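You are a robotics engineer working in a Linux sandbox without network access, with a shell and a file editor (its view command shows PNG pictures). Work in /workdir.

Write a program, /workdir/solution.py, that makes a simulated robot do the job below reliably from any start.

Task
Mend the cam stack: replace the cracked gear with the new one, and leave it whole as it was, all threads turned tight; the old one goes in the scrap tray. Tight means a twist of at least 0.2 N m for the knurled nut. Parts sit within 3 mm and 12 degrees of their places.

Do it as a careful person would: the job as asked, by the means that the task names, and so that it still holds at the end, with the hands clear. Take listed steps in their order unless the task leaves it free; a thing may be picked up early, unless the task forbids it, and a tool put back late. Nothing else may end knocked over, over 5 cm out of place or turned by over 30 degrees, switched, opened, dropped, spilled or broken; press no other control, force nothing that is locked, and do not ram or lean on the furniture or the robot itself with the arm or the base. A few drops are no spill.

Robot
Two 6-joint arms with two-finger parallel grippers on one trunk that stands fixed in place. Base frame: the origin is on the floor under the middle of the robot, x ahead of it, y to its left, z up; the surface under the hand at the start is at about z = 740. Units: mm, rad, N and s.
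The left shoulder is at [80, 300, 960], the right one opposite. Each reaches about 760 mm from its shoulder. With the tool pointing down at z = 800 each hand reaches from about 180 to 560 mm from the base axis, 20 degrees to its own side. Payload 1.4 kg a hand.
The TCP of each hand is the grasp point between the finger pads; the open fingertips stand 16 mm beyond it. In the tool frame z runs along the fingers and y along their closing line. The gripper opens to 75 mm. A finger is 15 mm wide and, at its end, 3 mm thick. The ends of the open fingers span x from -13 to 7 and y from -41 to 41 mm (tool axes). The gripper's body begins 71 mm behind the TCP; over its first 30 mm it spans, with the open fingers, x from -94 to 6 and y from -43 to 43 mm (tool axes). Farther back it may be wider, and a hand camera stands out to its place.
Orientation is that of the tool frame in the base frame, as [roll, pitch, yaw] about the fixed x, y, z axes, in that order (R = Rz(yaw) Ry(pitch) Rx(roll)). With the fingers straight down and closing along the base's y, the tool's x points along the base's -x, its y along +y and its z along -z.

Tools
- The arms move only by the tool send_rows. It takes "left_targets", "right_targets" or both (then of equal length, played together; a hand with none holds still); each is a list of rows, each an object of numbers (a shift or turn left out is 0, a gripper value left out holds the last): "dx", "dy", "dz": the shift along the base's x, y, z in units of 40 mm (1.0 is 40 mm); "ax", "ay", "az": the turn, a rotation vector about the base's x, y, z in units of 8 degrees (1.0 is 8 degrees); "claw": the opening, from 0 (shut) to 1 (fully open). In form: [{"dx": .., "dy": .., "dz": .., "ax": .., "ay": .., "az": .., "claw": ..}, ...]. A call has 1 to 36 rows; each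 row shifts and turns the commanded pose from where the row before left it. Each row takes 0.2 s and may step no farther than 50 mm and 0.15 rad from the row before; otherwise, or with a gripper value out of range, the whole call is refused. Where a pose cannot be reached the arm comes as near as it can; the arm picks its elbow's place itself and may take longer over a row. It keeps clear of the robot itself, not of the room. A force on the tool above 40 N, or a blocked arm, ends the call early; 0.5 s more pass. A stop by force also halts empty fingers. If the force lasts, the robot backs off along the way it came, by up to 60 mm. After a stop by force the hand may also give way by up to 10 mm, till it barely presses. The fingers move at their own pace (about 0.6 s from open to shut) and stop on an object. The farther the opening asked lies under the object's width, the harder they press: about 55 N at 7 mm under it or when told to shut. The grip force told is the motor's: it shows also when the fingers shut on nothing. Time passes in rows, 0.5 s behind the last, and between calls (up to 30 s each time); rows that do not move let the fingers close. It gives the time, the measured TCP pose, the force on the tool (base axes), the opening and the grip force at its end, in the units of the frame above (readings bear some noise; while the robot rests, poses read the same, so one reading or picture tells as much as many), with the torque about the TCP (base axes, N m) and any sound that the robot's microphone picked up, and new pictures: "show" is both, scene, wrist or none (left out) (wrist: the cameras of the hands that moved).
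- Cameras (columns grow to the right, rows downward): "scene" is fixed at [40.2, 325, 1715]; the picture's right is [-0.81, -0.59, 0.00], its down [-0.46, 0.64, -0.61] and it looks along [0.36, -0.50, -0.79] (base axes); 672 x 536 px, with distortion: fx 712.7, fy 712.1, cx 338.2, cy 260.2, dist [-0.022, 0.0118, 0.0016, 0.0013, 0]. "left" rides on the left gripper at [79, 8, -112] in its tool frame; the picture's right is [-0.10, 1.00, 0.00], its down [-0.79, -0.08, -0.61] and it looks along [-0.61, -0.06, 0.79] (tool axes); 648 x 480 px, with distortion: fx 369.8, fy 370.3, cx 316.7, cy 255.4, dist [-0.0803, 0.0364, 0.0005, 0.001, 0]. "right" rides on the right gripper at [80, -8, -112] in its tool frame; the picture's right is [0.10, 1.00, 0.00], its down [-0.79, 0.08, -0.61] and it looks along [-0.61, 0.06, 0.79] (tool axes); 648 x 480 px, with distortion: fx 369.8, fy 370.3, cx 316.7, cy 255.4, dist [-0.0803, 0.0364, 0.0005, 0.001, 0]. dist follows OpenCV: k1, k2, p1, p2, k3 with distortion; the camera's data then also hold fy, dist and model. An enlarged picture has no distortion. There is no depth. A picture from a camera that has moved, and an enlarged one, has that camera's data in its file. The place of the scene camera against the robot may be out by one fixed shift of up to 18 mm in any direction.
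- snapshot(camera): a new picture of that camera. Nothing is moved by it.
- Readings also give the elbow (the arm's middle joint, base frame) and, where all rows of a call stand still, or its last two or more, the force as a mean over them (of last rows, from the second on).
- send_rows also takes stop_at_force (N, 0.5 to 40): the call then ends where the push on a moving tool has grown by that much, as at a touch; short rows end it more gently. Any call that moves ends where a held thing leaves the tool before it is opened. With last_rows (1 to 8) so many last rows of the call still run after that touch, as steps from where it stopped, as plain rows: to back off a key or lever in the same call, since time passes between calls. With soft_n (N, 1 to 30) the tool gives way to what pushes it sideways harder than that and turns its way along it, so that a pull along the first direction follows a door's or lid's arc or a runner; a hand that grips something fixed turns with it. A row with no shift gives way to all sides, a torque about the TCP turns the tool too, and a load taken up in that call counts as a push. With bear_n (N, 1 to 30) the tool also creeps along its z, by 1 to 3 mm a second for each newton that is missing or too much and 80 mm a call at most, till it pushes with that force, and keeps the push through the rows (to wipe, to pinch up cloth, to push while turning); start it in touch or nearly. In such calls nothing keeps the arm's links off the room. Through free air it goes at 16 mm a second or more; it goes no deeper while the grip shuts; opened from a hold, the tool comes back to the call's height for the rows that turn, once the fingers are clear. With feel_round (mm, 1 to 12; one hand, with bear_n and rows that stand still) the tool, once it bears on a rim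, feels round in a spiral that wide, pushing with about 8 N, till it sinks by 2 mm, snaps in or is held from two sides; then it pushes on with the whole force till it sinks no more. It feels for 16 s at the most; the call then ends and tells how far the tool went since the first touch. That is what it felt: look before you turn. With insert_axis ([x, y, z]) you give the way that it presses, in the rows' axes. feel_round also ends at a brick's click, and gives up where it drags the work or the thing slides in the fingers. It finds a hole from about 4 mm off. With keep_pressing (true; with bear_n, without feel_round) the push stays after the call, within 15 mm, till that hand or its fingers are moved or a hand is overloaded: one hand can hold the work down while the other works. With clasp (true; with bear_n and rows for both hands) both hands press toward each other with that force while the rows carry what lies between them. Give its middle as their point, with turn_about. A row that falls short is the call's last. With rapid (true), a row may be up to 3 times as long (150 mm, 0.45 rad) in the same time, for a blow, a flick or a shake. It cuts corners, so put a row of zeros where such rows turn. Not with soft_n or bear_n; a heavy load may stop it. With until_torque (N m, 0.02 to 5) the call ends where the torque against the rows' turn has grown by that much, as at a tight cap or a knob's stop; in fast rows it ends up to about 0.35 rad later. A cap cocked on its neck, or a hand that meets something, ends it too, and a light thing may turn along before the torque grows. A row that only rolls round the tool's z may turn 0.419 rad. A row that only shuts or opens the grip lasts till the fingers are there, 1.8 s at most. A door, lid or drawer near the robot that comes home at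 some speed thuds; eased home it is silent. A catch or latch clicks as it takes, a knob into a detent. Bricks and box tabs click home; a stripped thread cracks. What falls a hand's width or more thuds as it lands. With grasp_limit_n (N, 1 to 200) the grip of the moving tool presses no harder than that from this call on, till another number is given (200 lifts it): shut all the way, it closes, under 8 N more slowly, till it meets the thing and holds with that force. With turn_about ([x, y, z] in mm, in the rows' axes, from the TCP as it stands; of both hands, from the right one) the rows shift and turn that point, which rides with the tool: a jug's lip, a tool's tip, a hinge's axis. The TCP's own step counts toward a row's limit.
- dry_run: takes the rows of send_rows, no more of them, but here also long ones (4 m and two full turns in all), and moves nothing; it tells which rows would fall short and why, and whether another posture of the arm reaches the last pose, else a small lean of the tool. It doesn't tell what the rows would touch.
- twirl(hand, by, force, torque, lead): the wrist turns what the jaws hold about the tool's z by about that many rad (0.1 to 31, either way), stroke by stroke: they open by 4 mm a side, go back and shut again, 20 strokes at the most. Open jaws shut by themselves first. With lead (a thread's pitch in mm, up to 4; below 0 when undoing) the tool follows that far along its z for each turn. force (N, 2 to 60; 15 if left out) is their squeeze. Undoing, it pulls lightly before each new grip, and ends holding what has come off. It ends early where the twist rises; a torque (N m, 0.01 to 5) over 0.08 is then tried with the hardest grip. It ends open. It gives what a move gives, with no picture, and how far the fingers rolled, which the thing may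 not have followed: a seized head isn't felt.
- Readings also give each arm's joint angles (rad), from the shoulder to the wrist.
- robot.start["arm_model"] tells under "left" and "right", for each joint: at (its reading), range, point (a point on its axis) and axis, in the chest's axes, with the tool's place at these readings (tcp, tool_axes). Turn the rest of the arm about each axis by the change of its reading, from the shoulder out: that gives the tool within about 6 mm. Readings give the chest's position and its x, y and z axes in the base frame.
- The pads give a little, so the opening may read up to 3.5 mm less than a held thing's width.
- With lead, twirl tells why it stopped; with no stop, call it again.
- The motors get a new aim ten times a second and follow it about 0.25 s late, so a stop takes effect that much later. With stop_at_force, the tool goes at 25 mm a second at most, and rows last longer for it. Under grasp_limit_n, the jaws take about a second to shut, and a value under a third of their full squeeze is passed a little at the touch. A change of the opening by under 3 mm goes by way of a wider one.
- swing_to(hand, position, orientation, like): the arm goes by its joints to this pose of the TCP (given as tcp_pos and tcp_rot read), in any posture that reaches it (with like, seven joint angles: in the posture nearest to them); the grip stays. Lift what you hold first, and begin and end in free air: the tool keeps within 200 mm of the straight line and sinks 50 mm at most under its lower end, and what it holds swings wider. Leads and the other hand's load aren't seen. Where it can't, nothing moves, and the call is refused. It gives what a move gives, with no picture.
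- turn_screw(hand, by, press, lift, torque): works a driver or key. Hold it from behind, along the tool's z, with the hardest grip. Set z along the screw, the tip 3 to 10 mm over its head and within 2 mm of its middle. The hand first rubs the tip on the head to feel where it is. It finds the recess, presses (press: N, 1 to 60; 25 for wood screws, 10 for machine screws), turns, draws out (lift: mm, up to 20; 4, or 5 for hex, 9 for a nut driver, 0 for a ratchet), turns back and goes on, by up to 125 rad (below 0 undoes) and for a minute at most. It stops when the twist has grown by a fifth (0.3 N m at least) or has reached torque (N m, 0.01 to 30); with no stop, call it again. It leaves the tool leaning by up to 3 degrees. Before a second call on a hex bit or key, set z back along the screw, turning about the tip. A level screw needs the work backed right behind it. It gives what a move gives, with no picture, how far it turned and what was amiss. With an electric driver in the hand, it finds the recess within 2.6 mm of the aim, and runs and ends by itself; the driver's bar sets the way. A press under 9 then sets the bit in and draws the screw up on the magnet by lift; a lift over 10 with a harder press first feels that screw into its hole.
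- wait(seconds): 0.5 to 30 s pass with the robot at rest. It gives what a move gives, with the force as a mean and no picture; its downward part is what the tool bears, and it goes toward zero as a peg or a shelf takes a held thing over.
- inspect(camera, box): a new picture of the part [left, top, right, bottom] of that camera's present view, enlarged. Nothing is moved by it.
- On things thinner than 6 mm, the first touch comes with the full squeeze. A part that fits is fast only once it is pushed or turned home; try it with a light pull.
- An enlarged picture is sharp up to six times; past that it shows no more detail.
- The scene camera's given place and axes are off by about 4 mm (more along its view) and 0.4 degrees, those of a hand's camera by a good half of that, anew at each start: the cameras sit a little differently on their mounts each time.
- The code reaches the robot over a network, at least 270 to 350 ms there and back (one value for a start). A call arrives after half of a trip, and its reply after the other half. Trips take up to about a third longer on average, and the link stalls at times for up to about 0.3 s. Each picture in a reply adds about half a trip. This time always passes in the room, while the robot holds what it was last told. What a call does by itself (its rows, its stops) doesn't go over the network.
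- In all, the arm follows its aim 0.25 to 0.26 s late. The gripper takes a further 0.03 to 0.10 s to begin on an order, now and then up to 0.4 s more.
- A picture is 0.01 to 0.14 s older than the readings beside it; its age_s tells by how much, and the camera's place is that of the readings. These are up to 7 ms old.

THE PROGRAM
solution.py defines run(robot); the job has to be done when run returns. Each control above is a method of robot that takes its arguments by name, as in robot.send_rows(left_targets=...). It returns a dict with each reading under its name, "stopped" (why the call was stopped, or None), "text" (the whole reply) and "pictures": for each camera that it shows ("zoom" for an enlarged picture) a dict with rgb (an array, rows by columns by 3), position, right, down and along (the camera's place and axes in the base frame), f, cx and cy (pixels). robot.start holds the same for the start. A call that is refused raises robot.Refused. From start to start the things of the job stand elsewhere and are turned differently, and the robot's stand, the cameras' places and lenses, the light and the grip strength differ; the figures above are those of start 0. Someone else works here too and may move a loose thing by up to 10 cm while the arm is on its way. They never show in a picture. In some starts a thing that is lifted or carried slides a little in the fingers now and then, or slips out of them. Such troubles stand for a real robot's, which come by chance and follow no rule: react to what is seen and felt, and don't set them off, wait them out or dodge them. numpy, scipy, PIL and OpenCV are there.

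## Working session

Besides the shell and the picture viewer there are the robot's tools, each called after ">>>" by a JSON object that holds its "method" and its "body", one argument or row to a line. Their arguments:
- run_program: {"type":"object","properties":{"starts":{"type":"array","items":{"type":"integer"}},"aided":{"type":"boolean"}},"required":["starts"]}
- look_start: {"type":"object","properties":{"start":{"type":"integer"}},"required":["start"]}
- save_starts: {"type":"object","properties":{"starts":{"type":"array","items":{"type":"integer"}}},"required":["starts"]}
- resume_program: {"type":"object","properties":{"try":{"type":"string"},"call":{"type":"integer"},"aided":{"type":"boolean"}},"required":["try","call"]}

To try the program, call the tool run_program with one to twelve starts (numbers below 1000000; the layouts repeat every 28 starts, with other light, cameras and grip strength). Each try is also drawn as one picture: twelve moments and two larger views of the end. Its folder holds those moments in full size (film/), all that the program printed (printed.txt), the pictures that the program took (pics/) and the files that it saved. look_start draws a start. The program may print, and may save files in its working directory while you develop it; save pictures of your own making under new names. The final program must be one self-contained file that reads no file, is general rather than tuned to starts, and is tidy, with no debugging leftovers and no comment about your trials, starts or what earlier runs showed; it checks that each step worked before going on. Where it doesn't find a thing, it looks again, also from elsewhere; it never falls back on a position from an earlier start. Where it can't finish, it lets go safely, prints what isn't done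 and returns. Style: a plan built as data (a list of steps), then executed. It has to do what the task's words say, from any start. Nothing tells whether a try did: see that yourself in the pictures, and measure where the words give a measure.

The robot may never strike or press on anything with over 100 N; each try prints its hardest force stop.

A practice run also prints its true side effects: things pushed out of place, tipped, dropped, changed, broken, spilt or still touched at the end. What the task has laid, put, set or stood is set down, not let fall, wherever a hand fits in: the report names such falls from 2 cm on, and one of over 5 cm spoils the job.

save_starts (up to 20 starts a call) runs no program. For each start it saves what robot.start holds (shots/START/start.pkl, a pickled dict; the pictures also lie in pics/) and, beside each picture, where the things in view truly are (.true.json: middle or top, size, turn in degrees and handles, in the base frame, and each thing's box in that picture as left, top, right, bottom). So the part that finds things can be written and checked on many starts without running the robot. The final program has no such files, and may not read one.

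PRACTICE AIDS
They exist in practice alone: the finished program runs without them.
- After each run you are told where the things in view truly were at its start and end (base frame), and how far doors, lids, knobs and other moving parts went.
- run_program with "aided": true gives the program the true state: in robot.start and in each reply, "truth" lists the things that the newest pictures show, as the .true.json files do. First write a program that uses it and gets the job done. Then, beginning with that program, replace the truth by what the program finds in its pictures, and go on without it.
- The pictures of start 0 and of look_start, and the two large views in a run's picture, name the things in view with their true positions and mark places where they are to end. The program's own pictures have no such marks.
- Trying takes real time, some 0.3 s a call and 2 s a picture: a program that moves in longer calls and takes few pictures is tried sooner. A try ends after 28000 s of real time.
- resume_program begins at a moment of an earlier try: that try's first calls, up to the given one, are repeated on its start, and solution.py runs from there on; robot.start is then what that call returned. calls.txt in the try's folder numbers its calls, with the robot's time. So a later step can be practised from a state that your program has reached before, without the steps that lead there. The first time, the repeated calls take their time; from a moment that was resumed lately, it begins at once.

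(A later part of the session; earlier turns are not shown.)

```bash
cd /workdir && cat src/d_arm.py src/b_parts.py
```

```text
# ---------------------------------------------------------------- the arm

HAND = "right"
TIP = np.array([0, 0, 16.0])


class Trouble(Exception):
    """Something went wrong that a new attempt may mend."""


def hand_at(p, heading, lean):
    """The tool's pose with the middle of the fingertips at p."""
    R = hand_axes(heading, lean)
    return pose(p - R @ TIP, R)


def raised(T, by):
    return flat(0, 0, by) @ T


def tip_height(T):
    return apply(T, TIP)[2]


def heading_of(T):
    return wrap(yaw_of(T) + 180)


class Arm:
    """One arm, moved in the stack's frame. From its pictures it learns how its readings err.

    The errors x are those of a Kalman filter. For each joint: an offset, a slope and a bow over its
    angle, its play, and a rest that fades as it moves. Then the shift to the stack's frame, and a
    nudge to the camera's mount."""
    MIDDLE = rad([25, 40, 70, 70, 90, 30])
    SPREAD = np.r_[0.03, 0.03, 0.04, 0.04, 0.02, 0.02, [0.02] * 5, 0.01, [0.015] * 5, 0.01,
                   0.002, 0.001, 0.001, 0.001, 0.002, 0.002, [0.002] * 6, 200, 200, 2, [0.4] * 3, [0.003] * 3]
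    REST = slice(24, 30)
    STICKING = np.array([2.0, 5.5, 5.0, 4.0, 2.5, 3.5]) / 1000

    def __init__(self, robot):
        self.robot, self.links = robot, Links(robot.start, HAND)
        self.x, self.P = np.zeros(len(self.SPREAD)), np.diag(self.SPREAD ** 2)
        self.x[18], self.x[30:32] = -0.004, (-450, 100)
        self.q, self.side, self.strain = self.MIDDLE, np.zeros(6), np.zeros(6)
        self.note(robot.start)
        self.aim = self.read
        picture = robot.start["pictures"][HAND]
        self.balance = colour_balance(picture["rgb"])
        view = View(picture, self.balance)
        self.told_mount, self.mount = inv(self.read) @ view.T, fit_mount(view)

    def note(self, reply):
        self.gap, self.twist = reply[HAND + "_finger_gap"], reply[HAND + "_torque"][2]
        self.read = pose(reply[HAND + "_tcp_pos"], euler(np.degrees(reply[HAND + "_tcp_rot"])))
        self.passed(self.links.inverse(self.read))

    def passed(self, q):
        fade = np.exp(-norm(q - self.q) / 0.5)
        self.side, self.q = np.clip(self.side + (q - self.q) / 0.004, -1, 1), q
        self.x[self.REST] *= fade
        self.P[self.REST] *= fade
        self.P[:, self.REST] *= fade
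        self.P[self.REST, self.REST] += np.diag(self.SPREAD[self.REST] ** 2) * (1 - fade ** 2)

    def errors(self, q, x):
        d = q - self.MIDDLE
        terms = [np.ones(6), np.r_[d[:5], np.sin(d[5])], np.r_[d[:5] ** 2, 1 - np.cos(d[5])], self.side, np.ones(6)]
        return (terms * x[:30].reshape(5, 6)).sum(0)

    def true(self, q, x):
        return pose(x[30:33]) @ self.links.forward(q + self.errors(q, x))

    def tool(self):
        return self.true(self.q, self.x)

    def camera(self, x):
        return nudged(self.true(self.q, x) @ self.mount, x[33:])

    def joints(self, T):
        """What the joints read when the tool truly is at T."""
        q = self.links.inverse(pose(-self.x[30:33]) @ T)
        return q - self.errors(q - self.errors(q, self.x), self.x)

    def reading(self, T):
        return self.links.forward(self.joints(T))

    def reaches(self, T):
        """Within the joints' ranges and clear of the trunk, which needs more room the more the tool leans."""
        q = self.joints(T)
        read = self.links.forward(q)
        nearest = np.interp(180 - tilt_of(read), (0, 10, 33), (228, 286, 332))
        return self.links.margin(q) > 4 and apply(read, TIP)[0] > nearest

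    def view(self, picture=None):
        view = View(picture or self.robot.snapshot(camera=HAND)["pictures"][HAND], self.balance)
        self.read = view.T @ inv(self.told_mount)
        self.passed(self.links.inverse(self.read))
        view.T = self.camera(self.x)
        pieces = [np.r_[a, b] for cuts in fingers(self.gap) for a, b in zip(cuts, cuts[1:])]
        return view.without(self.tool(), [*pieces, box((-100, 12), (-70, 70), (UNDERSIDE + 1, -90))])

    def learn(self, view, fit, X, spread, trusted=False):
        """Take in that a thing which stands at X, to within spread, was seen as in this fit."""
        seen = inv(view.T) @ fit.X

        def miss(x):
            return offset(X, self.camera(x) @ seen)

        y, J = miss(self.x), jacobian(miss, self.x, self.SPREAD / 1000)
        S = J @ self.P @ J.T + 2 * fit.cov + np.diag(np.square(spread))
        surprise = y @ np.linalg.solve(S, y)
        if surprise < 18 or trusted:
            gain = self.P @ J.T @ inv(S * max(1, surprise / 16))
            self.x, self.P = self.x - gain @ y, self.P - gain @ J @ self.P
            view.T[:] = self.camera(self.x)
            fit.X = view.T @ seen

    def send(self, way, gap=None, **options):
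        """Lead the aim through these poses as read, within the joints' ranges. Returns why it stopped, if it did."""
        rows, passes = [] if gap is None else [{"claw": min(gap / OPEN, 1.0)}], []
        for T in way:
            q = self.links.within(self.links.inverse(T))
            T = self.links.forward(q)
            shift, swing = T[:3, 3] - self.aim[:3, 3], turn_of(T[:3, :3] @ self.aim[:3, :3].T)
            count = int(max(norm(shift) / 48, norm(swing) / (0.42 if options.get("rapid") else 0.145))) + 1
            row = dict(zip(("dx", "dy", "dz", "ax", "ay", "az"), (np.r_[shift / 40, swing / rad(8)] / count).tolist()))
            rows += [row] * count
            passes.append(q)
            self.strain = np.clip(self.strain + (q - self.links.inverse(self.aim)) / self.STICKING, -1, 1)
            self.aim = T
        rows.append({})
        for first in range(0, len(rows), 36):
            reply = self.robot.send_rows(**{HAND + "_targets": rows[first:first + 36]}, **options)
            stopped = reply["stopped"] or next((key for key in reply if "out of reach" in key), None)
            if stopped:
                self.note(reply)
                self.aim, self.strain = self.read, np.zeros(6)
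                return stopped
        for q in passes[:-2]:
            self.passed(q)
        self.note(reply)

    def glide(self, goal, step=10.0):
        """Straight to the goal, by step mm a row. The joints stick, so each is aimed somewhat beyond it."""
        q = self.joints(goal)
        need = np.clip((q - self.q) / 0.002, -1, 1)
        lead = self.links.inverse(self.aim) - self.q + self.STICKING * (need - abs(need) * self.strain)
        end = self.links.forward(q + np.clip(lead, -0.03, 0.03))
        count = int(norm(end[:3, 3] - self.aim[:3, 3]) / step) + 1
        return self.send([between(self.aim, end, (k + 1) / count) for k in range(count)])

    def miss(self, goal):
        return goal[:3, 3] - self.tool()[:3, 3]


# ---------------------------------------------------------------- the kit
# The stack's frame has the base's axes, its origin on the floor under the shaft, the key toward -x.
# A part's frame lies in the middle of its top face, its keyway toward -x.

TABLE, BASE_TOP, BOSS, POST_TOP = 740.0, 748.0, 774.0, 794.0
KEY_TOP, SHOULDER, THREAD_TOP, STUD_TOP = 848.0, 858.0, 865.0, 873.0
PITCH = 1.2
KIT_BORDER = 240.0
MAT = np.array([124.0, 139.0, 111.0])


def loop(points, z=0.0):
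    """A closed line in a level plane, with its inside to the left."""
    return np.c_[points, np.full(len(points), z)]


def circle(radius, z=0.0, count=60):
    angles = np.arange(count) * 2 * np.pi / count
    return loop(np.c_[np.cos(angles) * radius, np.sin(angles) * radius], z)


def oblong(x, y, corner):
    ring = circle(1, count=24) @ turn((0, 0, -0.13))
    return corner * ring + np.sign(ring) * (x - corner, y - corner, 0)


def lobed(radii, lobes, phase=0.0, profile=()):
    """A rim that goes from each lobe (0, 1) down to the next hollow (1, 0) by the profile's points."""
    angles = np.arange(0, 360, 0.5)
    share = np.interp(abs(wrap((angles - phase) * lobes)) / 180, *zip((0, 1), *profile, (1, 0)))
    return circle(np.interp(share, (0, 1), radii), count=len(angles))


def box(x, y, z):
    return np.array([(a, b, c) for a in x for b in y for c in z], float)


def tube(radius, low, high):
    return np.r_[circle(radius, low, 16), circle(radius, high, 16)]


def sampled(line, step):
    """Points along an open line, and its direction at each."""
    along = np.r_[0, np.cumsum(norm(np.diff(line, axis=0), axis=1))]
    s = np.arange(step / 2, along[-1], step)
    P, before, after = (np.array([np.interp(s + d, along, c) for c in line.T]).T for d in (0, -step / 3, step / 3))
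    return P, (after - before) / norm(after - before, axis=1)[:, None]


def closed(line):
    return np.r_[line, line[:1]]


@dataclass(eq=False)
class Shape:
    """A flat thing: the rim of its top, the holes and marks on it, and how deep its wall shows."""
    name: str
    colour: tuple
    height: float
    wall: float
    rim: np.ndarray
    marks: list
    period: float = 360
    yaw_step: float = 3
    shine: float = 0.9

    @property
    def radius(self):
        return norm(self.rim, axis=1).max()

    @property
    def body(self):
        return tube(self.radius + 1, -self.height, 0)

    def edges(self, eye):
        """Points on the edges that show from there, and their directions."""
        step = self.radius / 40
        P, D = sampled(closed(self.rim), step)
        foot = P - (0, 0, self.wall)
        sight = (eye - foot)[:, :2] / norm((eye - foot)[:, :2], axis=1)[:, None]
        near = (sight[:, 0] * D[:, 1] - sight[:, 1] * D[:, 0] > 0.3) & ((foot[:, :2] * sight).sum(1) > 0)
        near &= self.wall > 0
        lines = [(P, D), (foot[near], D[near]), *(sampled(closed(mark[::-1]), step) for mark in self.marks)]
        return [np.concatenate(column) for column in zip(*lines)]


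BASE = loop([(-37, -62), (53, -62), (53, 62), (-37, 62)])
KEYED_HOLE = loop([(-5.9, -2.7), *np.roll(circle(6.5)[:, :2], 25, 0)[:51], (-5.9, 2.7), (-9.3, 2.7), (-9.3, -2.7)])
ARROW = loop([(-16.8, -2.9), (-10.4, 0), (-16.8, 2.9)])

CAMS = [Shape(name + " cam", colour, 10, 7, lobed((20.85, 23.85), *lobes), [KEYED_HOLE, ARROW])
        for name, colour, *lobes in (("red", (165, 48, 43), 9, 30, [(0.375, 1), (0.6, 0)]),
                                     ("blue", (48, 82, 142), 3, 30, [(0.2, 0.92), (0.8, 0.08)]),
                                     ("yellow", (200, 162, 42), 4, 45, [(0.33, 0.87), (0.67, 0.5)]),
                                     ("green", (52, 122, 65), 4, 0, [(0.6, 1), (0.845, 0)]),
                                     ("black", (46, 43, 42), 6, 30),
                                     ("orange", (190, 95, 38), 5, 54, [(0.44, 1), (0.555, 0)]))]
OLD_GEAR, NEW_GEAR = (Shape(name, colour, 16, 16, lobed((24, 26), 40), [KEYED_HOLE], yaw_step=1.5)
                      for name, colour in (("cracked gear", (195, 152, 80)), ("new gear", (235, 232, 222))))
PLATE = Shape("pressure plate", (160, 156, 150), 8, 0, circle(16.8, -1.15, 360), [circle(7, -0.3, 360)],
              yaw_step=360, shine=1.0)
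NUT = Shape("knurled nut", (115, 88, 26), 15, 9.7, lobed((12, 13), 20), [circle(4.25)], period=18, shine=1.5)
TRAY = Shape("scrap tray", (165, 48, 43), 22, 22, oblong(54, 44, 8), [], period=180)
```

```bash
cd /workdir && cat src/a_geo.py src/c_vision.py
```

```text
from copy import copy
from dataclasses import dataclass

import cv2
import numpy as np
from scipy.spatial.transform import Rotation

inv, norm, rad = np.linalg.inv, np.linalg.norm, np.radians


# ---------------------------------------------------------------- geometry

def pose(p=(0, 0, 0), R=np.eye(3)):
    T = np.eye(4)
    T[:3, :3], T[:3, 3] = R, p
    return T


def turn(v):
    return cv2.Rodrigues(np.array(v, float))[0]


def turn_of(R):
    return Rotation.from_matrix(R).as_rotvec()


def euler(degrees):
    return Rotation.from_euler("xyz", degrees, degrees=True).as_matrix()


def apply(T, P):
    return np.asarray(P, float) @ T[:3, :3].T + T[:3, 3]


def nudged(T, d):
    """T shifted by d[:3] and turned by d[3:], both in its own axes."""
    return T @ pose(d[:3], turn(d[3:]))


def offset(A, B):
    """The nudge that takes A to B."""
    D = inv(A) @ B
    return np.r_[D[:3, 3], turn_of(D[:3, :3])]


def wrap(degrees):
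    return (degrees + 180) % 360 - 180


def flat(x, y, z, yaw=0):
    return pose((x, y, z), euler((0, 0, yaw)))


def yaw_of(T):
    return np.degrees(np.arctan2(T[1, 0], T[0, 0]))


def tilt_of(T):
    return np.degrees(np.arccos(np.clip(T[2, 2], -1, 1)))


def hand_axes(heading, lean):
    """Fingers down, the camera looking along heading, the fingertips leaning that way by lean."""
    return euler((0, -lean, heading)) @ np.diag([-1.0, 1, -1])


def between(A, B, share):
    return pose(A[:3, 3] + share * (B[:3, 3] - A[:3, 3]),
                turn(share * turn_of(B[:3, :3] @ A[:3, :3].T)) @ A[:3, :3])


def jacobian(f, x, steps):
    y = f(x)
    return np.array([(f(x + d) - y) / s for d, s in zip(np.diag(steps), steps)]).T


class Links:
    """Kinematics of one arm: a swivel, three parallel joints, a side joint and a roll."""
    JOINTS = [0, 1, 3, 4, 5, 6]

    def __init__(self, start, hand):
        model = start["arm_model"][hand]
        q, self.range, point = (np.array(model[k])[self.JOINTS] for k in ("at", "range", "point"))
        self.base = np.round(start["chest position"]) + [*point[0, :2], point[1, 2]]
        plane = (point - [*point[0, :2], point[1, 2]]) @ turn((0, 0, q[0]))
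        upper, fore = np.diff(plane[1:4, ::2], axis=0)
        self.shoulder, self.upper, self.fore = plane[1, 0], norm(upper), norm(fore)
        self.bend = np.arctan2(*fore) - q[1] - q[2]
        self.wrist = (plane[4, ::2] - plane[3, ::2]) @ [np.sin(q[1:4].sum()), np.cos(q[1:4].sum())]
        self.tool = np.zeros(3)
        T = self.forward(q)
        self.tool = (np.round(start["chest position"]) + model["tcp"] - T[:3, 3]) @ T[:3, :3]

    def forward(self, q):
        a = np.array([q[1], q[1] + q[2] + self.bend, q[1] + q[2] + q[3]])
        lengths = np.array([self.upper, self.fore, self.wrist])
        swivel = turn((0, 0, q[0]))
        R = swivel @ turn((0, a[2], 0)) @ turn((q[4] - np.pi / 2, 0, 0)) @ turn((0, 0, q[5]))
        wrist = swivel @ [self.shoulder + lengths @ np.sin(a), 0, lengths @ np.cos(a)]
        return pose(self.base + wrist + R @ self.tool, R)

    def inverse(self, T):
        """The joint angles with the elbow up; a pose too far off gives a straight arm."""
        w = T[:3, 3] - T[:3, :3] @ self.tool - self.base
        swivel = np.arctan2(w[1], w[0])
        R = turn((0, 0, -swivel)) @ T[:3, :3]
        pitch = np.arctan2(R[0, 2], R[2, 2]) % (2 * np.pi)
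        u = np.hypot(w[0], w[1]) - self.shoulder - self.wrist * np.sin(pitch)
        v = w[2] - self.wrist * np.cos(pitch)
        elbow = np.arccos(np.clip((u * u + v * v - self.upper ** 2 - self.fore ** 2)
                                  / (2 * self.upper * self.fore), -1, 1))
        lift = np.arctan2(u, v) - np.arctan2(self.fore * np.sin(elbow),
                                             self.upper + self.fore * np.cos(elbow))
        return np.array([swivel, lift, elbow - self.bend, pitch - lift - elbow + self.bend,
                         np.pi / 2 - np.arcsin(R[1, 2]), np.arctan2(R[1, 0], R[1, 1])])

    def margin(self, q):
        """Degrees left before a joint's end or a straight elbow."""
        return np.degrees(min(*(q - self.range[:, 0]), *(self.range[:, 1] - q), q[2] + self.bend - 0.35))

    def within(self, q):
        low, high = self.range[:, 0] + rad(2.5), self.range[:, 1] - rad(2.5)
        low[2] = 0.39 - self.bend
        return np.clip(q, low, high)


# ---------------------------------------------------------------- vision

MOUNT = pose((79.56, -7.77, -111.8), euler((-37.72, 0, 84.4)))
FINGER = np.array([(16, -6, 2.0), (12, -8.8, 2.58), (4, -16.21, 3.96), (-4, -21.5, 5.35), (-12, -26.7, 6.82),
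                   (-28, -37, 13.44), (-44, -47, 20.07), (-64, -60, 29)])   # tool z, far edge x, thickness
FINGER_FRONT, UNDERSIDE, OPEN = 7.49, -63.8, 75.0


def greenness(rgb):
    r, g, b = np.moveaxis(np.log(rgb + 4), -1, 0)
    return g - (r + b) / 2


def likeness(rgb, colour, shine=0.65):
    """1 for that colour, even if lighter or darker by shine (a logarithm); toward 0 for others."""
    d = np.log((rgb + 10) / np.add(colour, 10))
    light = d.mean(-1)
    return np.exp(-((d - light[..., None]) ** 2).sum(-1) / 0.06 - (light / shine) ** 4)


def is_mat(rgb):
    return (abs(greenness(rgb) - greenness(MAT)) < 0.065) & (likeness(rgb, MAT, 0.9) > 0.1)


def is_metal(rgb):
    return (abs(greenness(rgb) - 0.03) < 0.065) & (likeness(rgb, PLATE.colour) > 0.1)


def blurred(image, sigma):
    return cv2.GaussianBlur(image.astype(np.float32), (0, 0), sigma)


def colour_balance(rgb):
    """The gains that give the mat, the largest green thing in view, its own colour."""
    rgb = blurred(rgb, 2)
    green = np.where(rgb.mean(2) > 60, greenness(rgb), 0)
    counts, bins = np.histogram(green, np.arange(0.07, 0.35, 0.01))
    return MAT / rgb[abs(green - bins[np.argmax(counts)] - 0.005) < 0.02].mean(0)


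def fingers(gap):
    """For each finger, its cuts from tip to root, each as four corners in the tool's frame."""
    return [[box((x, FINGER_FRONT), side * (gap / 2 + np.array([0, thick])), [z]) for z, x, thick in FINGER]
            for side in (-1, 1)]


class View:
    """A picture of the hand's camera. T is the camera's pose as far as it is known."""

    def __init__(self, picture, balance):
        self.f = np.array([picture["f"], picture["fy"]])
        self.middle = np.array([picture["cx"], picture["cy"]])
        self.dist = picture["dist"]
        axes = np.array([picture[k] for k in ("right", "down", "along")]).T
        self.T = pose(picture["position"], Rotation.from_matrix(axes).as_matrix())
        self.rgb = blurred(picture["rgb"] * balance, 0.7)

    def pixels(self, X, P):
        C = apply(inv(self.T) @ X, P)
        x, y = np.moveaxis(C[..., :2] / np.maximum(C[..., 2:], 5), -1, 0)
        k1, k2, p1, p2, k3 = self.dist
        r = np.minimum(x * x + y * y, 2)
        g = 1 + r * (k1 + r * (k2 + r * k3))
        return self.middle + self.f * np.stack([x * g + 2 * p1 * x * y + p2 * (r + 2 * x * x),
                                                y * g + 2 * p2 * x * y + p1 * (r + 2 * y * y)], -1)

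    def colours(self, uv):
        """NaN outside the picture and where it is hidden."""
        return cv2.remap(self.rgb, uv.astype(np.float32), None, cv2.INTER_LINEAR, borderValue=[np.nan] * 3)

    def eye(self, X):
        return apply(inv(X), self.T[:3, 3])

    def without(self, X, bodies):
        """The same view less what these convex bodies cover. Both share one T."""
        covered = np.zeros(self.rgb.shape[:2], np.uint8)
        for corners in bodies:
            cv2.fillConvexPoly(covered, cv2.convexHull(self.pixels(X, corners).round().astype(np.int32)), 1)
        view = copy(self)
        view.rgb = np.where(cv2.dilate(covered, np.ones((3, 3)))[..., None], np.float32("nan"), self.rgb)
        return view

    def plan(self, X, reach, scale):
        """The plane z = 0 of X seen from above, columns along x and rows along y."""
        steps = np.arange(-round(reach * scale), round(reach * scale) + 1) / scale
        x, y = np.meshgrid(steps, steps)
        return self.colours(self.pixels(X, np.stack([x, y, 0 * x], -1)))


def any_edge(rgb):
    return norm(rgb[:, 2:] - rgb[:, :-2], axis=2) / (rgb[:, 1:-1].mean(2) + 30) / 1.25


def finger_edge(rgb):
    grey = rgb.mean(2)
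    return (grey[:, 2:] - grey[:, :-2]) / 150 * (np.roll(grey, 6, 1)[:, 1:-1] < 90)


def base_edge(rgb):
    green = greenness(rgb)
    found = np.roll(is_metal(rgb), 7, 1) & np.roll(abs(green - greenness(MAT)) < 0.065, -7, 1)
    return 3 * (green[:, 2:] - green[:, :-2]) * cv2.dilate(found.astype(np.uint8), np.ones((1, 9)))[:, 1:-1]


def seek_edges(view, X, P, D, reach, strength):
    """Across each model edge, the place of the picture's edge: (shown, found, pixels, normals)."""
    uv = view.pixels(X, P)
    t = view.pixels(X, P + 0.1 * D) - uv
    normal = np.c_[-t[:, 1], t[:, 0]] / norm(t, axis=1)[:, None]
    s = np.arange(-reach - 4.5, reach + 4.6, 0.5)
    rgb = view.colours(uv[:, None] + normal[:, None] * s[:, None])
    value, s = np.maximum(np.nan_to_num(strength(rgb)), 0), s[1:-1]
    peak = 8 + np.argmax((value * np.exp(-(s / reach) ** 2 / 2))[:, 8:-8], axis=1)
    window = peak[:, None] + np.arange(-4, 5)
    near = np.take_along_axis(value, window, 1)
    weight = np.maximum(near - near[:, 4:5] / 2, 1e-9)
    shown = ~np.isnan(rgb[:, len(s) // 2 - 4:len(s) // 2 + 7, 0]).any(1)
    found = (near[:, 4] > 0.03) & (near[:, 4] >= near[:, 3:6].max(1))
    found &= ~np.isnan(np.take_along_axis(rgb[..., 0], window + 1, 1)).any(1)
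    return shown, found, uv + normal * ((weight * s[window]).sum(1) / weight.sum(1))[:, None], normal


@dataclass
class Fit:
    """A pose that was measured, the covariance of a nudge to it, and how well the edges bear it out."""
    X: np.ndarray
    cov: np.ndarray
    count: int
    share: float


def fit_edges(view, X0, edges, strength, reaches, spread):
    """Move a model's edges onto the picture's. They may all be off to one side by a hair."""
    eye = view.eye(X0)
    scale = view.f[0] / norm(edges(eye)[0] - eye, axis=1).mean()
    spread = np.r_[spread, 0.1]
    x = np.zeros(7)
    for reach in reaches:
        P, D = edges(view.eye(nudged(X0, x[:6])))
        reach = max(2.0, reach * scale)
        shown, found, uv, normal = seek_edges(view, nudged(X0, x[:6]), P, D, reach, strength)

        def misses(x):
            return ((view.pixels(nudged(X0, x[:6]), P[found]) - uv[found]) * normal[found]).sum(1) + x[6] * scale

        J = jacobian(misses, x, spread / 1000)
        for _ in range(5):
            miss = misses(x)
            weight = 1 / (1 + (4 * miss / reach) ** 2) / max(1, 0.35 * scale) ** 2
            H = J.T * weight @ J + np.diag(spread ** -2)
            x = x - np.linalg.solve(H, J.T * weight @ miss + x / spread ** 2)
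    good = abs(misses(x)) < max(1, 0.3 * scale)
    looked_for = (shown & found).sum() + (shown & ~found).sum() / 2
    return Fit(nudged(X0, x[:6]), inv(H)[:6, :6], good.sum(), (good & shown[found]).sum() / max(looked_for, 1))


def fit_mount(view):
    """The camera's pose on the gripper, from the outlines of the wide open fingers."""
    z, far, thick = FINGER[1:-1].T
    lines = []
    for side in (-1, 1):
        lines.append(np.c_[0 * z + FINGER_FRONT, side * (OPEN / 2 + thick), z][::-side])
        lines.append(np.c_[far, 0 * z + side * OPEN / 2, z][:5][::side])
    P, D = (np.concatenate(column) for column in zip(*(sampled(apply(inv(MOUNT), line), 1.5) for line in lines)))
    fit = fit_edges(view, view.T, lambda eye: (P, D), finger_edge, (5, 3, 2, 1, 1), [2.5] * 3 + [0.004] * 3)
    return MOUNT @ inv(fit.X) @ view.T


def base_edges(eye):
    """The outline of the base plate, whose edges are rounded by 2 mm."""
    P, D = sampled(closed(BASE), 2.0)
    straight = norm(P[:, None] - BASE, axis=2).min(1) > 4.5
    P, D = P[straight], D[straight]
    out = np.cross(D, (0, 0, 1))
    axis = P - 2 * out - (0, 0, 2)
    side = np.cross(D, eye - axis)
    side /= norm(side, axis=1)[:, None]
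    return axis + 2 * np.where(side[:, 2:] > 0, side, out), D


def fit_base(view, X, reaches=(4, 2.5, 1.5, 1.5)):
    return fit_edges(view, X, base_edges, base_edge, reaches, [15] * 3 + [0.08] * 3)


def drawn(lines, half, scale):
    """An image of filled lines, each given with its grey, around the origin."""
    image = np.zeros((2 * half + 1, 2 * half + 1), np.uint8)
    for line, grey in lines:
        cv2.fillPoly(image, [np.int32((line[:, :2] * scale + half) * 16)], grey, cv2.LINE_AA, 4)
    return image.astype(np.float32)


def shows(rgb):
    return ~np.isnan(rgb[..., 0])


def summed(image, kernel):
    return cv2.filter2D(image.astype(np.float32), -1, kernel.astype(np.float32), borderType=cv2.BORDER_CONSTANT)


def mean_over(values, shown, kernel, least=0.4):
    """At each place, the mean of the values that show under the kernel."""
    return summed(np.where(shown, values, 0), kernel) / np.maximum(summed(shown, kernel), least * kernel.sum())


def peak_of(score, scale):
    row, column = np.unravel_index(np.argmax(score), score.shape)
    return score[row, column], *(np.array([column, row]) - len(score) // 2) / scale


def spot_base(view, X, reach):
    """The grey plate on the mat with the many-coloured stack over it, anywhere within reach of X."""
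    low, high = (view.plan(X @ flat(0, 0, z), reach + 70, 0.5) for z in (0, 70))
    inside, around = (drawn([(BASE + by * np.sign(BASE), grey) for by, grey in zip(band, (1, 0))], 45, 0.5)
                      for band in ((-2, -22), (16, 4)))
    score = mean_over(is_metal(low), shows(low), inside, 0.6) * mean_over(is_mat(low), shows(low), around, 0.6) ** 2
    score *= blurred(np.where(shows(high), ~is_mat(high) & ~is_metal(high), 0.5), 4)
    score, x, y = peak_of(score, 0.5)
    return X @ flat(x, y, 0), score


def is_free(view, X, radius):
    """Whether nothing but mat shows within radius of X."""
    rgb = view.plan(X, radius, 1)
    disc = (drawn([(circle(radius), 1)], radius, 1) > 0) & shows(rgb)
    return disc.sum() > radius ** 2 and is_mat(rgb)[disc].mean() > 0.97


def grain(image, floor):
    """The direction of edges as two channels of the doubled angle, with strengths up to 1."""
    gx, gy = (np.atleast_3d(cv2.Sobel(image, -1, *d, scale=1 / 8)) for d in ((1, 0), (0, 1)))
    total = (gx * gx + gy * gy).sum(2) + floor ** 2
    return (gx * gx - gy * gy).sum(2) / total, 2 * (gx * gy).sum(2) / total


def spot_part(view, shape, X, reach, turned):
    """The best match of a thing's top in the plane of X, within reach and turned by so many degrees at most."""
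    eye = view.eye(X)
    scale = np.clip(0.8 * view.f[0] / norm(eye), 1, 3) if reach < 40 else 1.0
    wall = shape.wall if reach < 40 and shape is TRAY else 0
    half = round((shape.radius + wall + 3) * scale)
    rgb = view.plan(X, reach + half / scale, scale)
    face = drawn([(0.9 * shape.rim, 1), *((1.2 * mark, 0) for mark in shape.marks)], half, scale)
    colour = np.sqrt(mean_over(likeness(rgb, shape.colour, shape.shine), shows(rgb), face).clip(0))
    field = np.array(grain(blurred(np.log(rgb + 30), 0.8), 0.012))
    shown, field = ~np.isnan(field[0]), np.nan_to_num(field)
    turned = min(turned, shape.period / 2)
    step = shape.yaw_step if reach < 40 else 12
    best = (0, 0, 0, 0)
    for yaw in np.arange(-(turned // step), turned // step + 1) * step:
        rim, *marks = (apply(flat(0, 0, 0, yaw), line) for line in (shape.rim, *shape.marks))
        lines = [(rim + (eye - rim) * wall / (eye[2] + wall), 127), (rim, 255), *((mark, 0) for mark in marks)]
        model = grain(blurred(drawn(lines, half, scale), 0.8), 40)
        weight = np.hypot(*model)
        match = sum(map(summed, field, model)) / np.maximum(summed(shown, weight), weight.sum() / 2)
        best = max(best, (*peak_of((match * colour)[half:-half, half:-half], scale), yaw))
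    return X @ flat(best[1], best[2], 0, best[3]), best[0]


def fit_part(view, shape, X):
    """A thing's pose by its edges. How far off it is, its size tells only roughly."""
    fit = fit_edges(view, X, shape.edges, any_edge, (1.2, 0.8, 0.5), [8, 8, 8, 0.15, 0.15, 0.2])
    eye = view.eye(fit.X)
    doubt = 0.4 * norm(eye) / view.f[0] * eye / shape.radius
    fit.cov[:3, :3] += np.outer(doubt, doubt)
    return fit


def blend(X, spread, fit, loose):
    """X, known to within spread, corrected by a fit. A fit far off means that a loose thing has shifted."""
    d, P = offset(X, fit.X), np.diag(np.square(spread))
    if loose and d @ np.linalg.solve(P + 2 * fit.cov, d) > 18:
        P = P + np.diag([5, 5, 5, 0.15, 0.15, 0]) ** 2
    return nudged(X, P @ np.linalg.solve(P + 2 * fit.cov, d))
```

```bash
cd /workdir && cat dev/harness.py dev/lib.py ed.py; ls; ls runs; cat t20.py t21.py
```

```text
# ================================================================ dev harness
import pickle, time, io, base64, sys, types, traceback, contextlib, zlib
np.set_printoptions(precision=2, suppress=True, linewidth=220)
LOG = []
DEV = dict(truth=None, c=None, pic=0, t0=time.time(), time=0)
SHAPES = {s.name: s for s in (*CAMS, OLD_GEAR, NEW_GEAR, PLATE, NUT, TRAY)}
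def _e(X): return '%s %s' % (X[:3, 3].round(1), Rotation.from_matrix(X[:3, :3]).as_euler('xyz', degrees=True).round(1))
def _h(T): return 'tip %s h %.1f lean %.1f' % (apply(T, TIP).round(1), heading_of(T), np.degrees(np.arccos(-T[2, 2])))
class Rec:
    def __init__(s, robot):
        s.r = robot; s.start = robot.start; s.Refused = robot.Refused; s._log('start', {}, robot.start)
    def _log(s, name, kw, r):
        d = {k: v for k, v in r.items() if k != 'pictures' and not k.startswith('left_')}
        d['pictures'] = {c: {k: v for k, v in p.items() if k != 'rgb'} for c, p in r.get('pictures', {}).items()}
        for c, p in r.get('pictures', {}).items():
            if c == HAND or c == 'zoom': cv2.imwrite('i%04d.png' % len(LOG), p['rgb'][:, :, ::-1]); DEV['pic'] = len(LOG)
        if r.get('truth'): DEV['truth'] = r['truth']
        DEV['time'] = r.get('time', DEV['time'])
        if DEV['c'] is None and r.get('truth'):
            DEV['c'] = np.array([t for t in r['truth'] if t['name'] == 'cracked gear'][0]['centre']) * [1, 1, 0]
        LOG.append(dict(name=name, kw=kw, r=d, wall=time.time()))
        if 'out of reach' in r.get('text', ''): print('!!!!! OUT OF REACH', r['text'][:300])
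    def __getattr__(s, name):
        def f(**kw):
            r = getattr(s.r, name)(**kw); s._log(name, kw, r); return r
        return f
def _wrap(owner, name, after):
    f = getattr(owner, name) if isinstance(owner, type) else owner[name]
    def g(*a, **k):
        r = f(*a, **k); after(r, *a, **k); return r
    setattr(owner, name, g) if isinstance(owner, type) else owner.__setitem__(name, g)
def _send(r, arm, way, gap=None, **o):
    x = LOG[-1]['r']
    print('  %d t%.0f send n%d %s %s -> %s lead %s gap %.1f F %s Mz %.2f %s' % (len(LOG) - 1, DEV['time'], len(LOG[-1]['kw'].get(HAND + '_targets', [])), '' if gap is None else 'claw %.0f' % gap, o or '', _h(arm.tool()),
          (arm.aim[:3, 3] - arm.read[:3, 3]).round(1), arm.gap, np.round(x[HAND + '_ft_force']), arm.twist, r or ''))
_wrap(Arm, 'send', _send)
def _view(r, arm, picture=None):
    LOG[-1]['cam'] = r.T; LOG[-1]['tool'] = arm.tool(); LOG[-1]['gap'] = arm.gap; LOG[-1]['balance'] = arm.balance; print('  %d look' % (len(LOG) - 1))
_wrap(Arm, 'view', _view)
_learn = Arm.learn
def learn(arm, view, fit, X, spread, trusted=False):
    a = arm.tool(); y = offset(X, fit.X); _learn(arm, view, fit, X, spread, trusted); b = arm.tool()
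    print('       learn%s y %s %s n %d share %.2f tip moved %s %s' % (' base' if trusted else '', y[:3].round(1), np.degrees(y[3:5]).round(1), fit.count, fit.share, (apply(b, TIP) - apply(a, TIP)).round(1), 'REJECTED' if np.allclose(a, b, atol=1e-9) else ''))
Arm.learn = learn
def _spot(r, view, shape, X, reach, turned): DEV['spot'] = r[1]; reach >= 40 and print('     wide', shape.name, _e(r[0]), '%.2f' % r[1])
_wrap(globals(), 'spot_part', _spot)
def _fit(r, *a): DEV['fit'] = r
_wrap(globals(), 'fit_part', _fit)
def _base(r, *a): (r.count > 10 and (r.count <= 25 or r.share <= .45)) and print('       weak base', r.count, '%.2f' % r.share)
_wrap(globals(), 'fit_base', _base)
_wrap(globals(), 'spot_base', lambda r, *a: print('     spot base', r[0][:2, 3], '%.2f' % r[1]))
_wrap(globals(), 'is_free', lambda r, v, X, R: print('     free', X[:2, 3], r))
def _truth(shape, X):
    if not DEV['truth'] or DEV['c'] is None: return ''
    name = 'pattern cam' if shape in CAMS else 'scrap' if shape is TRAY else shape.name
    ts = [t for t in DEV['truth'] if t['name'] == name]
    if not ts: return ''
    if shape is TRAY: return 'TRUE off %s yaw %.0f' % ((X[:2, 3] - ts[0]['top'][:2] + DEV['c'][:2]).round(1), wrap(2 * (yaw_of(X) - ts[0]['yaw'])) / 2)
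    m = apply(X, (0, 0, -shape.height / 2)) + DEV['c']; t = min(ts, key=lambda t: norm(m - t['centre']))
    return 'TRUE off %s yaw %.0f tilt %s' % ((m - t['centre']).round(1), wrap(yaw_of(X) - t['yaw'] - 90), t['tilt'])
def _measure(r, job, view, shape, X, spread, *a):
    f = DEV.pop('fit', None); LOG[-1].setdefault('measures', []).append((shape.name, X, spread, a, r))
    kind = {HELD: 'held', RESTING: 'rest', THREADED: 'thr', CLIMBING: 'climb'}.get(tuple(spread), 'other')
    print('     %s %s spot %.2f %s %s' % (shape.name, kind, DEV['spot'], '' if f is None else 'n %d share %.2f' % (f.count, f.share), 'NONE at ' + _e(X) if r is None else _e(r) + ' d ' + str((r[:3, 3] - X[:3, 3]).round(1)) + ' ' + _truth(shape, r)))
_wrap(Job, 'measure', _measure)
class _P(pickle.Pickler):
    def persistent_id(s, o):
        if isinstance(o, Shape): return o.name
        if isinstance(o, Rec): return 'robot'
        if isinstance(o, type) and o.__name__ in ('Job', 'Arm', 'Part', 'Links'): return o.__name__
    def reducer_override(s, o):
        if isinstance(o, (Job, Arm, Part, Links)): return object.__new__, (type(o),), o.__dict__
        return NotImplemented
def _dump(job, k):
    b = io.BytesIO(); _P(b, 2).dump((job, k, DEV['c']))
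    print(k, len(LOG) - 1, base64.b64encode(zlib.compress(b.getvalue())).decode(), file=open('state.txt', 'a'))
def _load(robot):
    class U(pickle.Unpickler):
        def persistent_load(s, n): return robot if n == 'robot' else SHAPES.get(n) or globals()[n]
    return U(io.BytesIO(zlib.decompress(base64.b64decode(STATE)))).load()
_attempt, _run, _plan, _Job = attempt, run, plan, Job
def attempt(job, name, step, *a):
    names = [s[0] for s in _plan(job)]; k = names.index(name) if name in names else -1
    print('=== %d %s  call %d t %.0f wall %.0f' % (k, name, len(LOG) - 1, DEV['time'], time.time() - DEV['t0'])); _dump(job, k); pickle.dump(LOG, open('log.pkl', 'wb'))
    if k == STOP: raise SystemExit
    return _attempt(job, name, step, *a)
def run(robot):
    global Job, plan
    with open('out.txt', 'w', buffering=1) as fh, contextlib.redirect_stdout(fh):
        try:
            robot = Rec(robot)
            if STATE:
                job, k, DEV['c'] = _load(robot)
                for step in _plan(job)[k:]:
                    if not attempt(job, *step): print('FAILED'); break
            else: _run(robot)
        except SystemExit: pass
        except Exception: traceback.print_exc(file=fh)
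        print('END t %.0f wall %.0f' % (DEV['time'], time.time() - DEV['t0'])); pickle.dump(LOG, open('log.pkl', 'wb'))
    for l in open('out.txt'):
        if not l.startswith((' ', '===')): print(l.rstrip())
import glob,os
_d=os.path.dirname(os.path.abspath(__file__))
for _f in sorted(glob.glob(_d+'/../src/*.py')): exec(compile(open(_f).read(),_f,'exec'),globals())
np.set_printoptions(precision=2,suppress=True,linewidth=200)
def draw(view,X,edges,img=None,col=(255,0,255),k=2):
    if img is None: img=cv2.resize(np.nan_to_num(view.rgb).clip(0,255).astype(np.uint8),None,fx=k,fy=k,interpolation=cv2.INTER_CUBIC)
    P,D=edges(view.eye(X))
    for u in (view.pixels(X,P)+.5)*k-.5:
        if 0<=u[0]<img.shape[1]-1 and 0<=u[1]<img.shape[0]-1: img[int(round(u[1])),int(round(u[0]))]=col
    return img
def save(name,ims,nc):
    h=max(i.shape[0] for i in ims); w=max(i.shape[1] for i in ims); M=np.zeros((h*((len(ims)+nc-1)//nc),w*nc,3),np.uint8)
    for k,i in enumerate(ims): M[h*(k//nc):h*(k//nc)+i.shape[0],w*(k%nc):w*(k%nc)+i.shape[1]]=i
    cv2.imwrite(name,M[:,:,::-1])
import pickle
def logof(run): return pickle.load(open(_d+'/../runs/%s/log.pkl'%run,'rb'))
def viewof(run,k,L=None,bare=False):
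    L=L or logof(run); e=L[k]; p=dict(e['r']['pictures'][HAND]); p['rgb']=cv2.imread(_d+'/../runs/%s/i%04d.png'%(run,k))[:,:,::-1]
    v=View(p,e['balance']); v.T=e['cam'].copy()
    if bare: return v
    pieces=[np.r_[a,b] for cuts in fingers(e['gap']) for a,b in zip(cuts,cuts[1:])]
    return v.without(e['tool'],[*pieces,box((-100,12),(-70,70),(UNDERSIDE+1,-90))])
def crop(view,X,edges,half=80,k=4,col=(255,0,255),more=()):
    im=draw(view,X,edges,None,col,k)
    for X2,e2,c2 in more: im=draw(view,X2,e2,im,c2,k)
    u=view.pixels(X,np.zeros((1,3)))[0].round().astype(int); im=np.pad(im,((half*k,)*2,(half*k,)*2,(0,0)))
    return im[u[1]*k:(u[1]+2*half)*k,u[0]*k:(u[0]+2*half)*k]
B,C,D,J,A='src/b_parts.py','src/c_vision.py','src/d_arm.py','src/e_job.py','src/a_geo.py'
def sub(f,a,b,n=1):
    s=open(f).read(); assert s.count(a)>=1,(f,a); assert n==0 or s.count(a)==1,('many',a); open(f,'w').write(s.replace(a,b))
def block(f,a,b,new):
    s=open(f).read(); i=s.index(a); j=s.index(b,i); open(f,'w').write(s[:i]+new+s[j:])
__pycache__
dev
ed.py
j1.py
j2.py
j3.py
mk.sh
mont.py
pics
runs
shots
solution.py
src
st.sh
start0
summ.py
t.py
t10.py
t11.py
t12.py
t13.py
t14.py
t15.py
t16.py
t17.py
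t18.py
t19.py
t2.py
t20.py
t21.py
t3.py
t4.py
t5.py
t6.py
t7.py
t8.py
t9.py
tmp
v1.py
v2.py
v3.py
v4.py
003_start2
004_start10
004_start2
004_start5
005_start10
005_start5
006_start5
007_start10
007_start5
008_start5
009_start5
010_start0
010_start10
010_start5
011_start0
011_start5
012_start0
012_start10
012_start3
012_start5
013_start0
014_start0
015_start0
015_start5
016_start0
016_start10
016_start3
016_start5
import sys; sys.path.insert(0,'dev')
from lib import *
L=logof(sys.argv[1]); last=None
for k,e in enumerate(L):
    if k<int(sys.argv[2]) or k>int(sys.argv[3]): continue
    t=e['r'].get('truth')
    if t:
        s=' | '.join('%s %s %.0f'%(x['name'].split()[-1],np.round(x['centre'][:3]).astype(int),x['yaw']) for x in sorted(t,key=lambda x:-x['centre'][2] if 'centre' in x else 0) if x['name'] in('knurled nut','pressure plate','pattern cam'))
        if s!=last: print(k,s)
        last=s
    if e['kw'].get('until_torque'): print('   ',k,'grip',e['r']['right_grip_force'],'M',e['r']['right_torque'],e['r']['stopped'],[v for kk,v in e['r'].items() if 'sound' in kk])
import sys; sys.path.insert(0,'dev')
from lib import *
L=logof(sys.argv[1]); last=None
for k,e in enumerate(L):
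    if k<int(sys.argv[2]) or k>int(sys.argv[3]): continue
    t=e['r'].get('truth')
    if t:
        xs=[x for x in sorted(t,key=lambda x:-x['centre'][2] if 'centre' in x else 0) if x['name'] in('knurled nut','pressure plate','pattern cam')][:3]
        s=' | '.join('%s c%.0f %s t%s'%(x['name'].split()[-1],x['centre'][2],x['foot_top_z'],x['tilt']) for x in xs)
        if s!=last: print(k,xs[0]['yaw'],s)
        last=s
```

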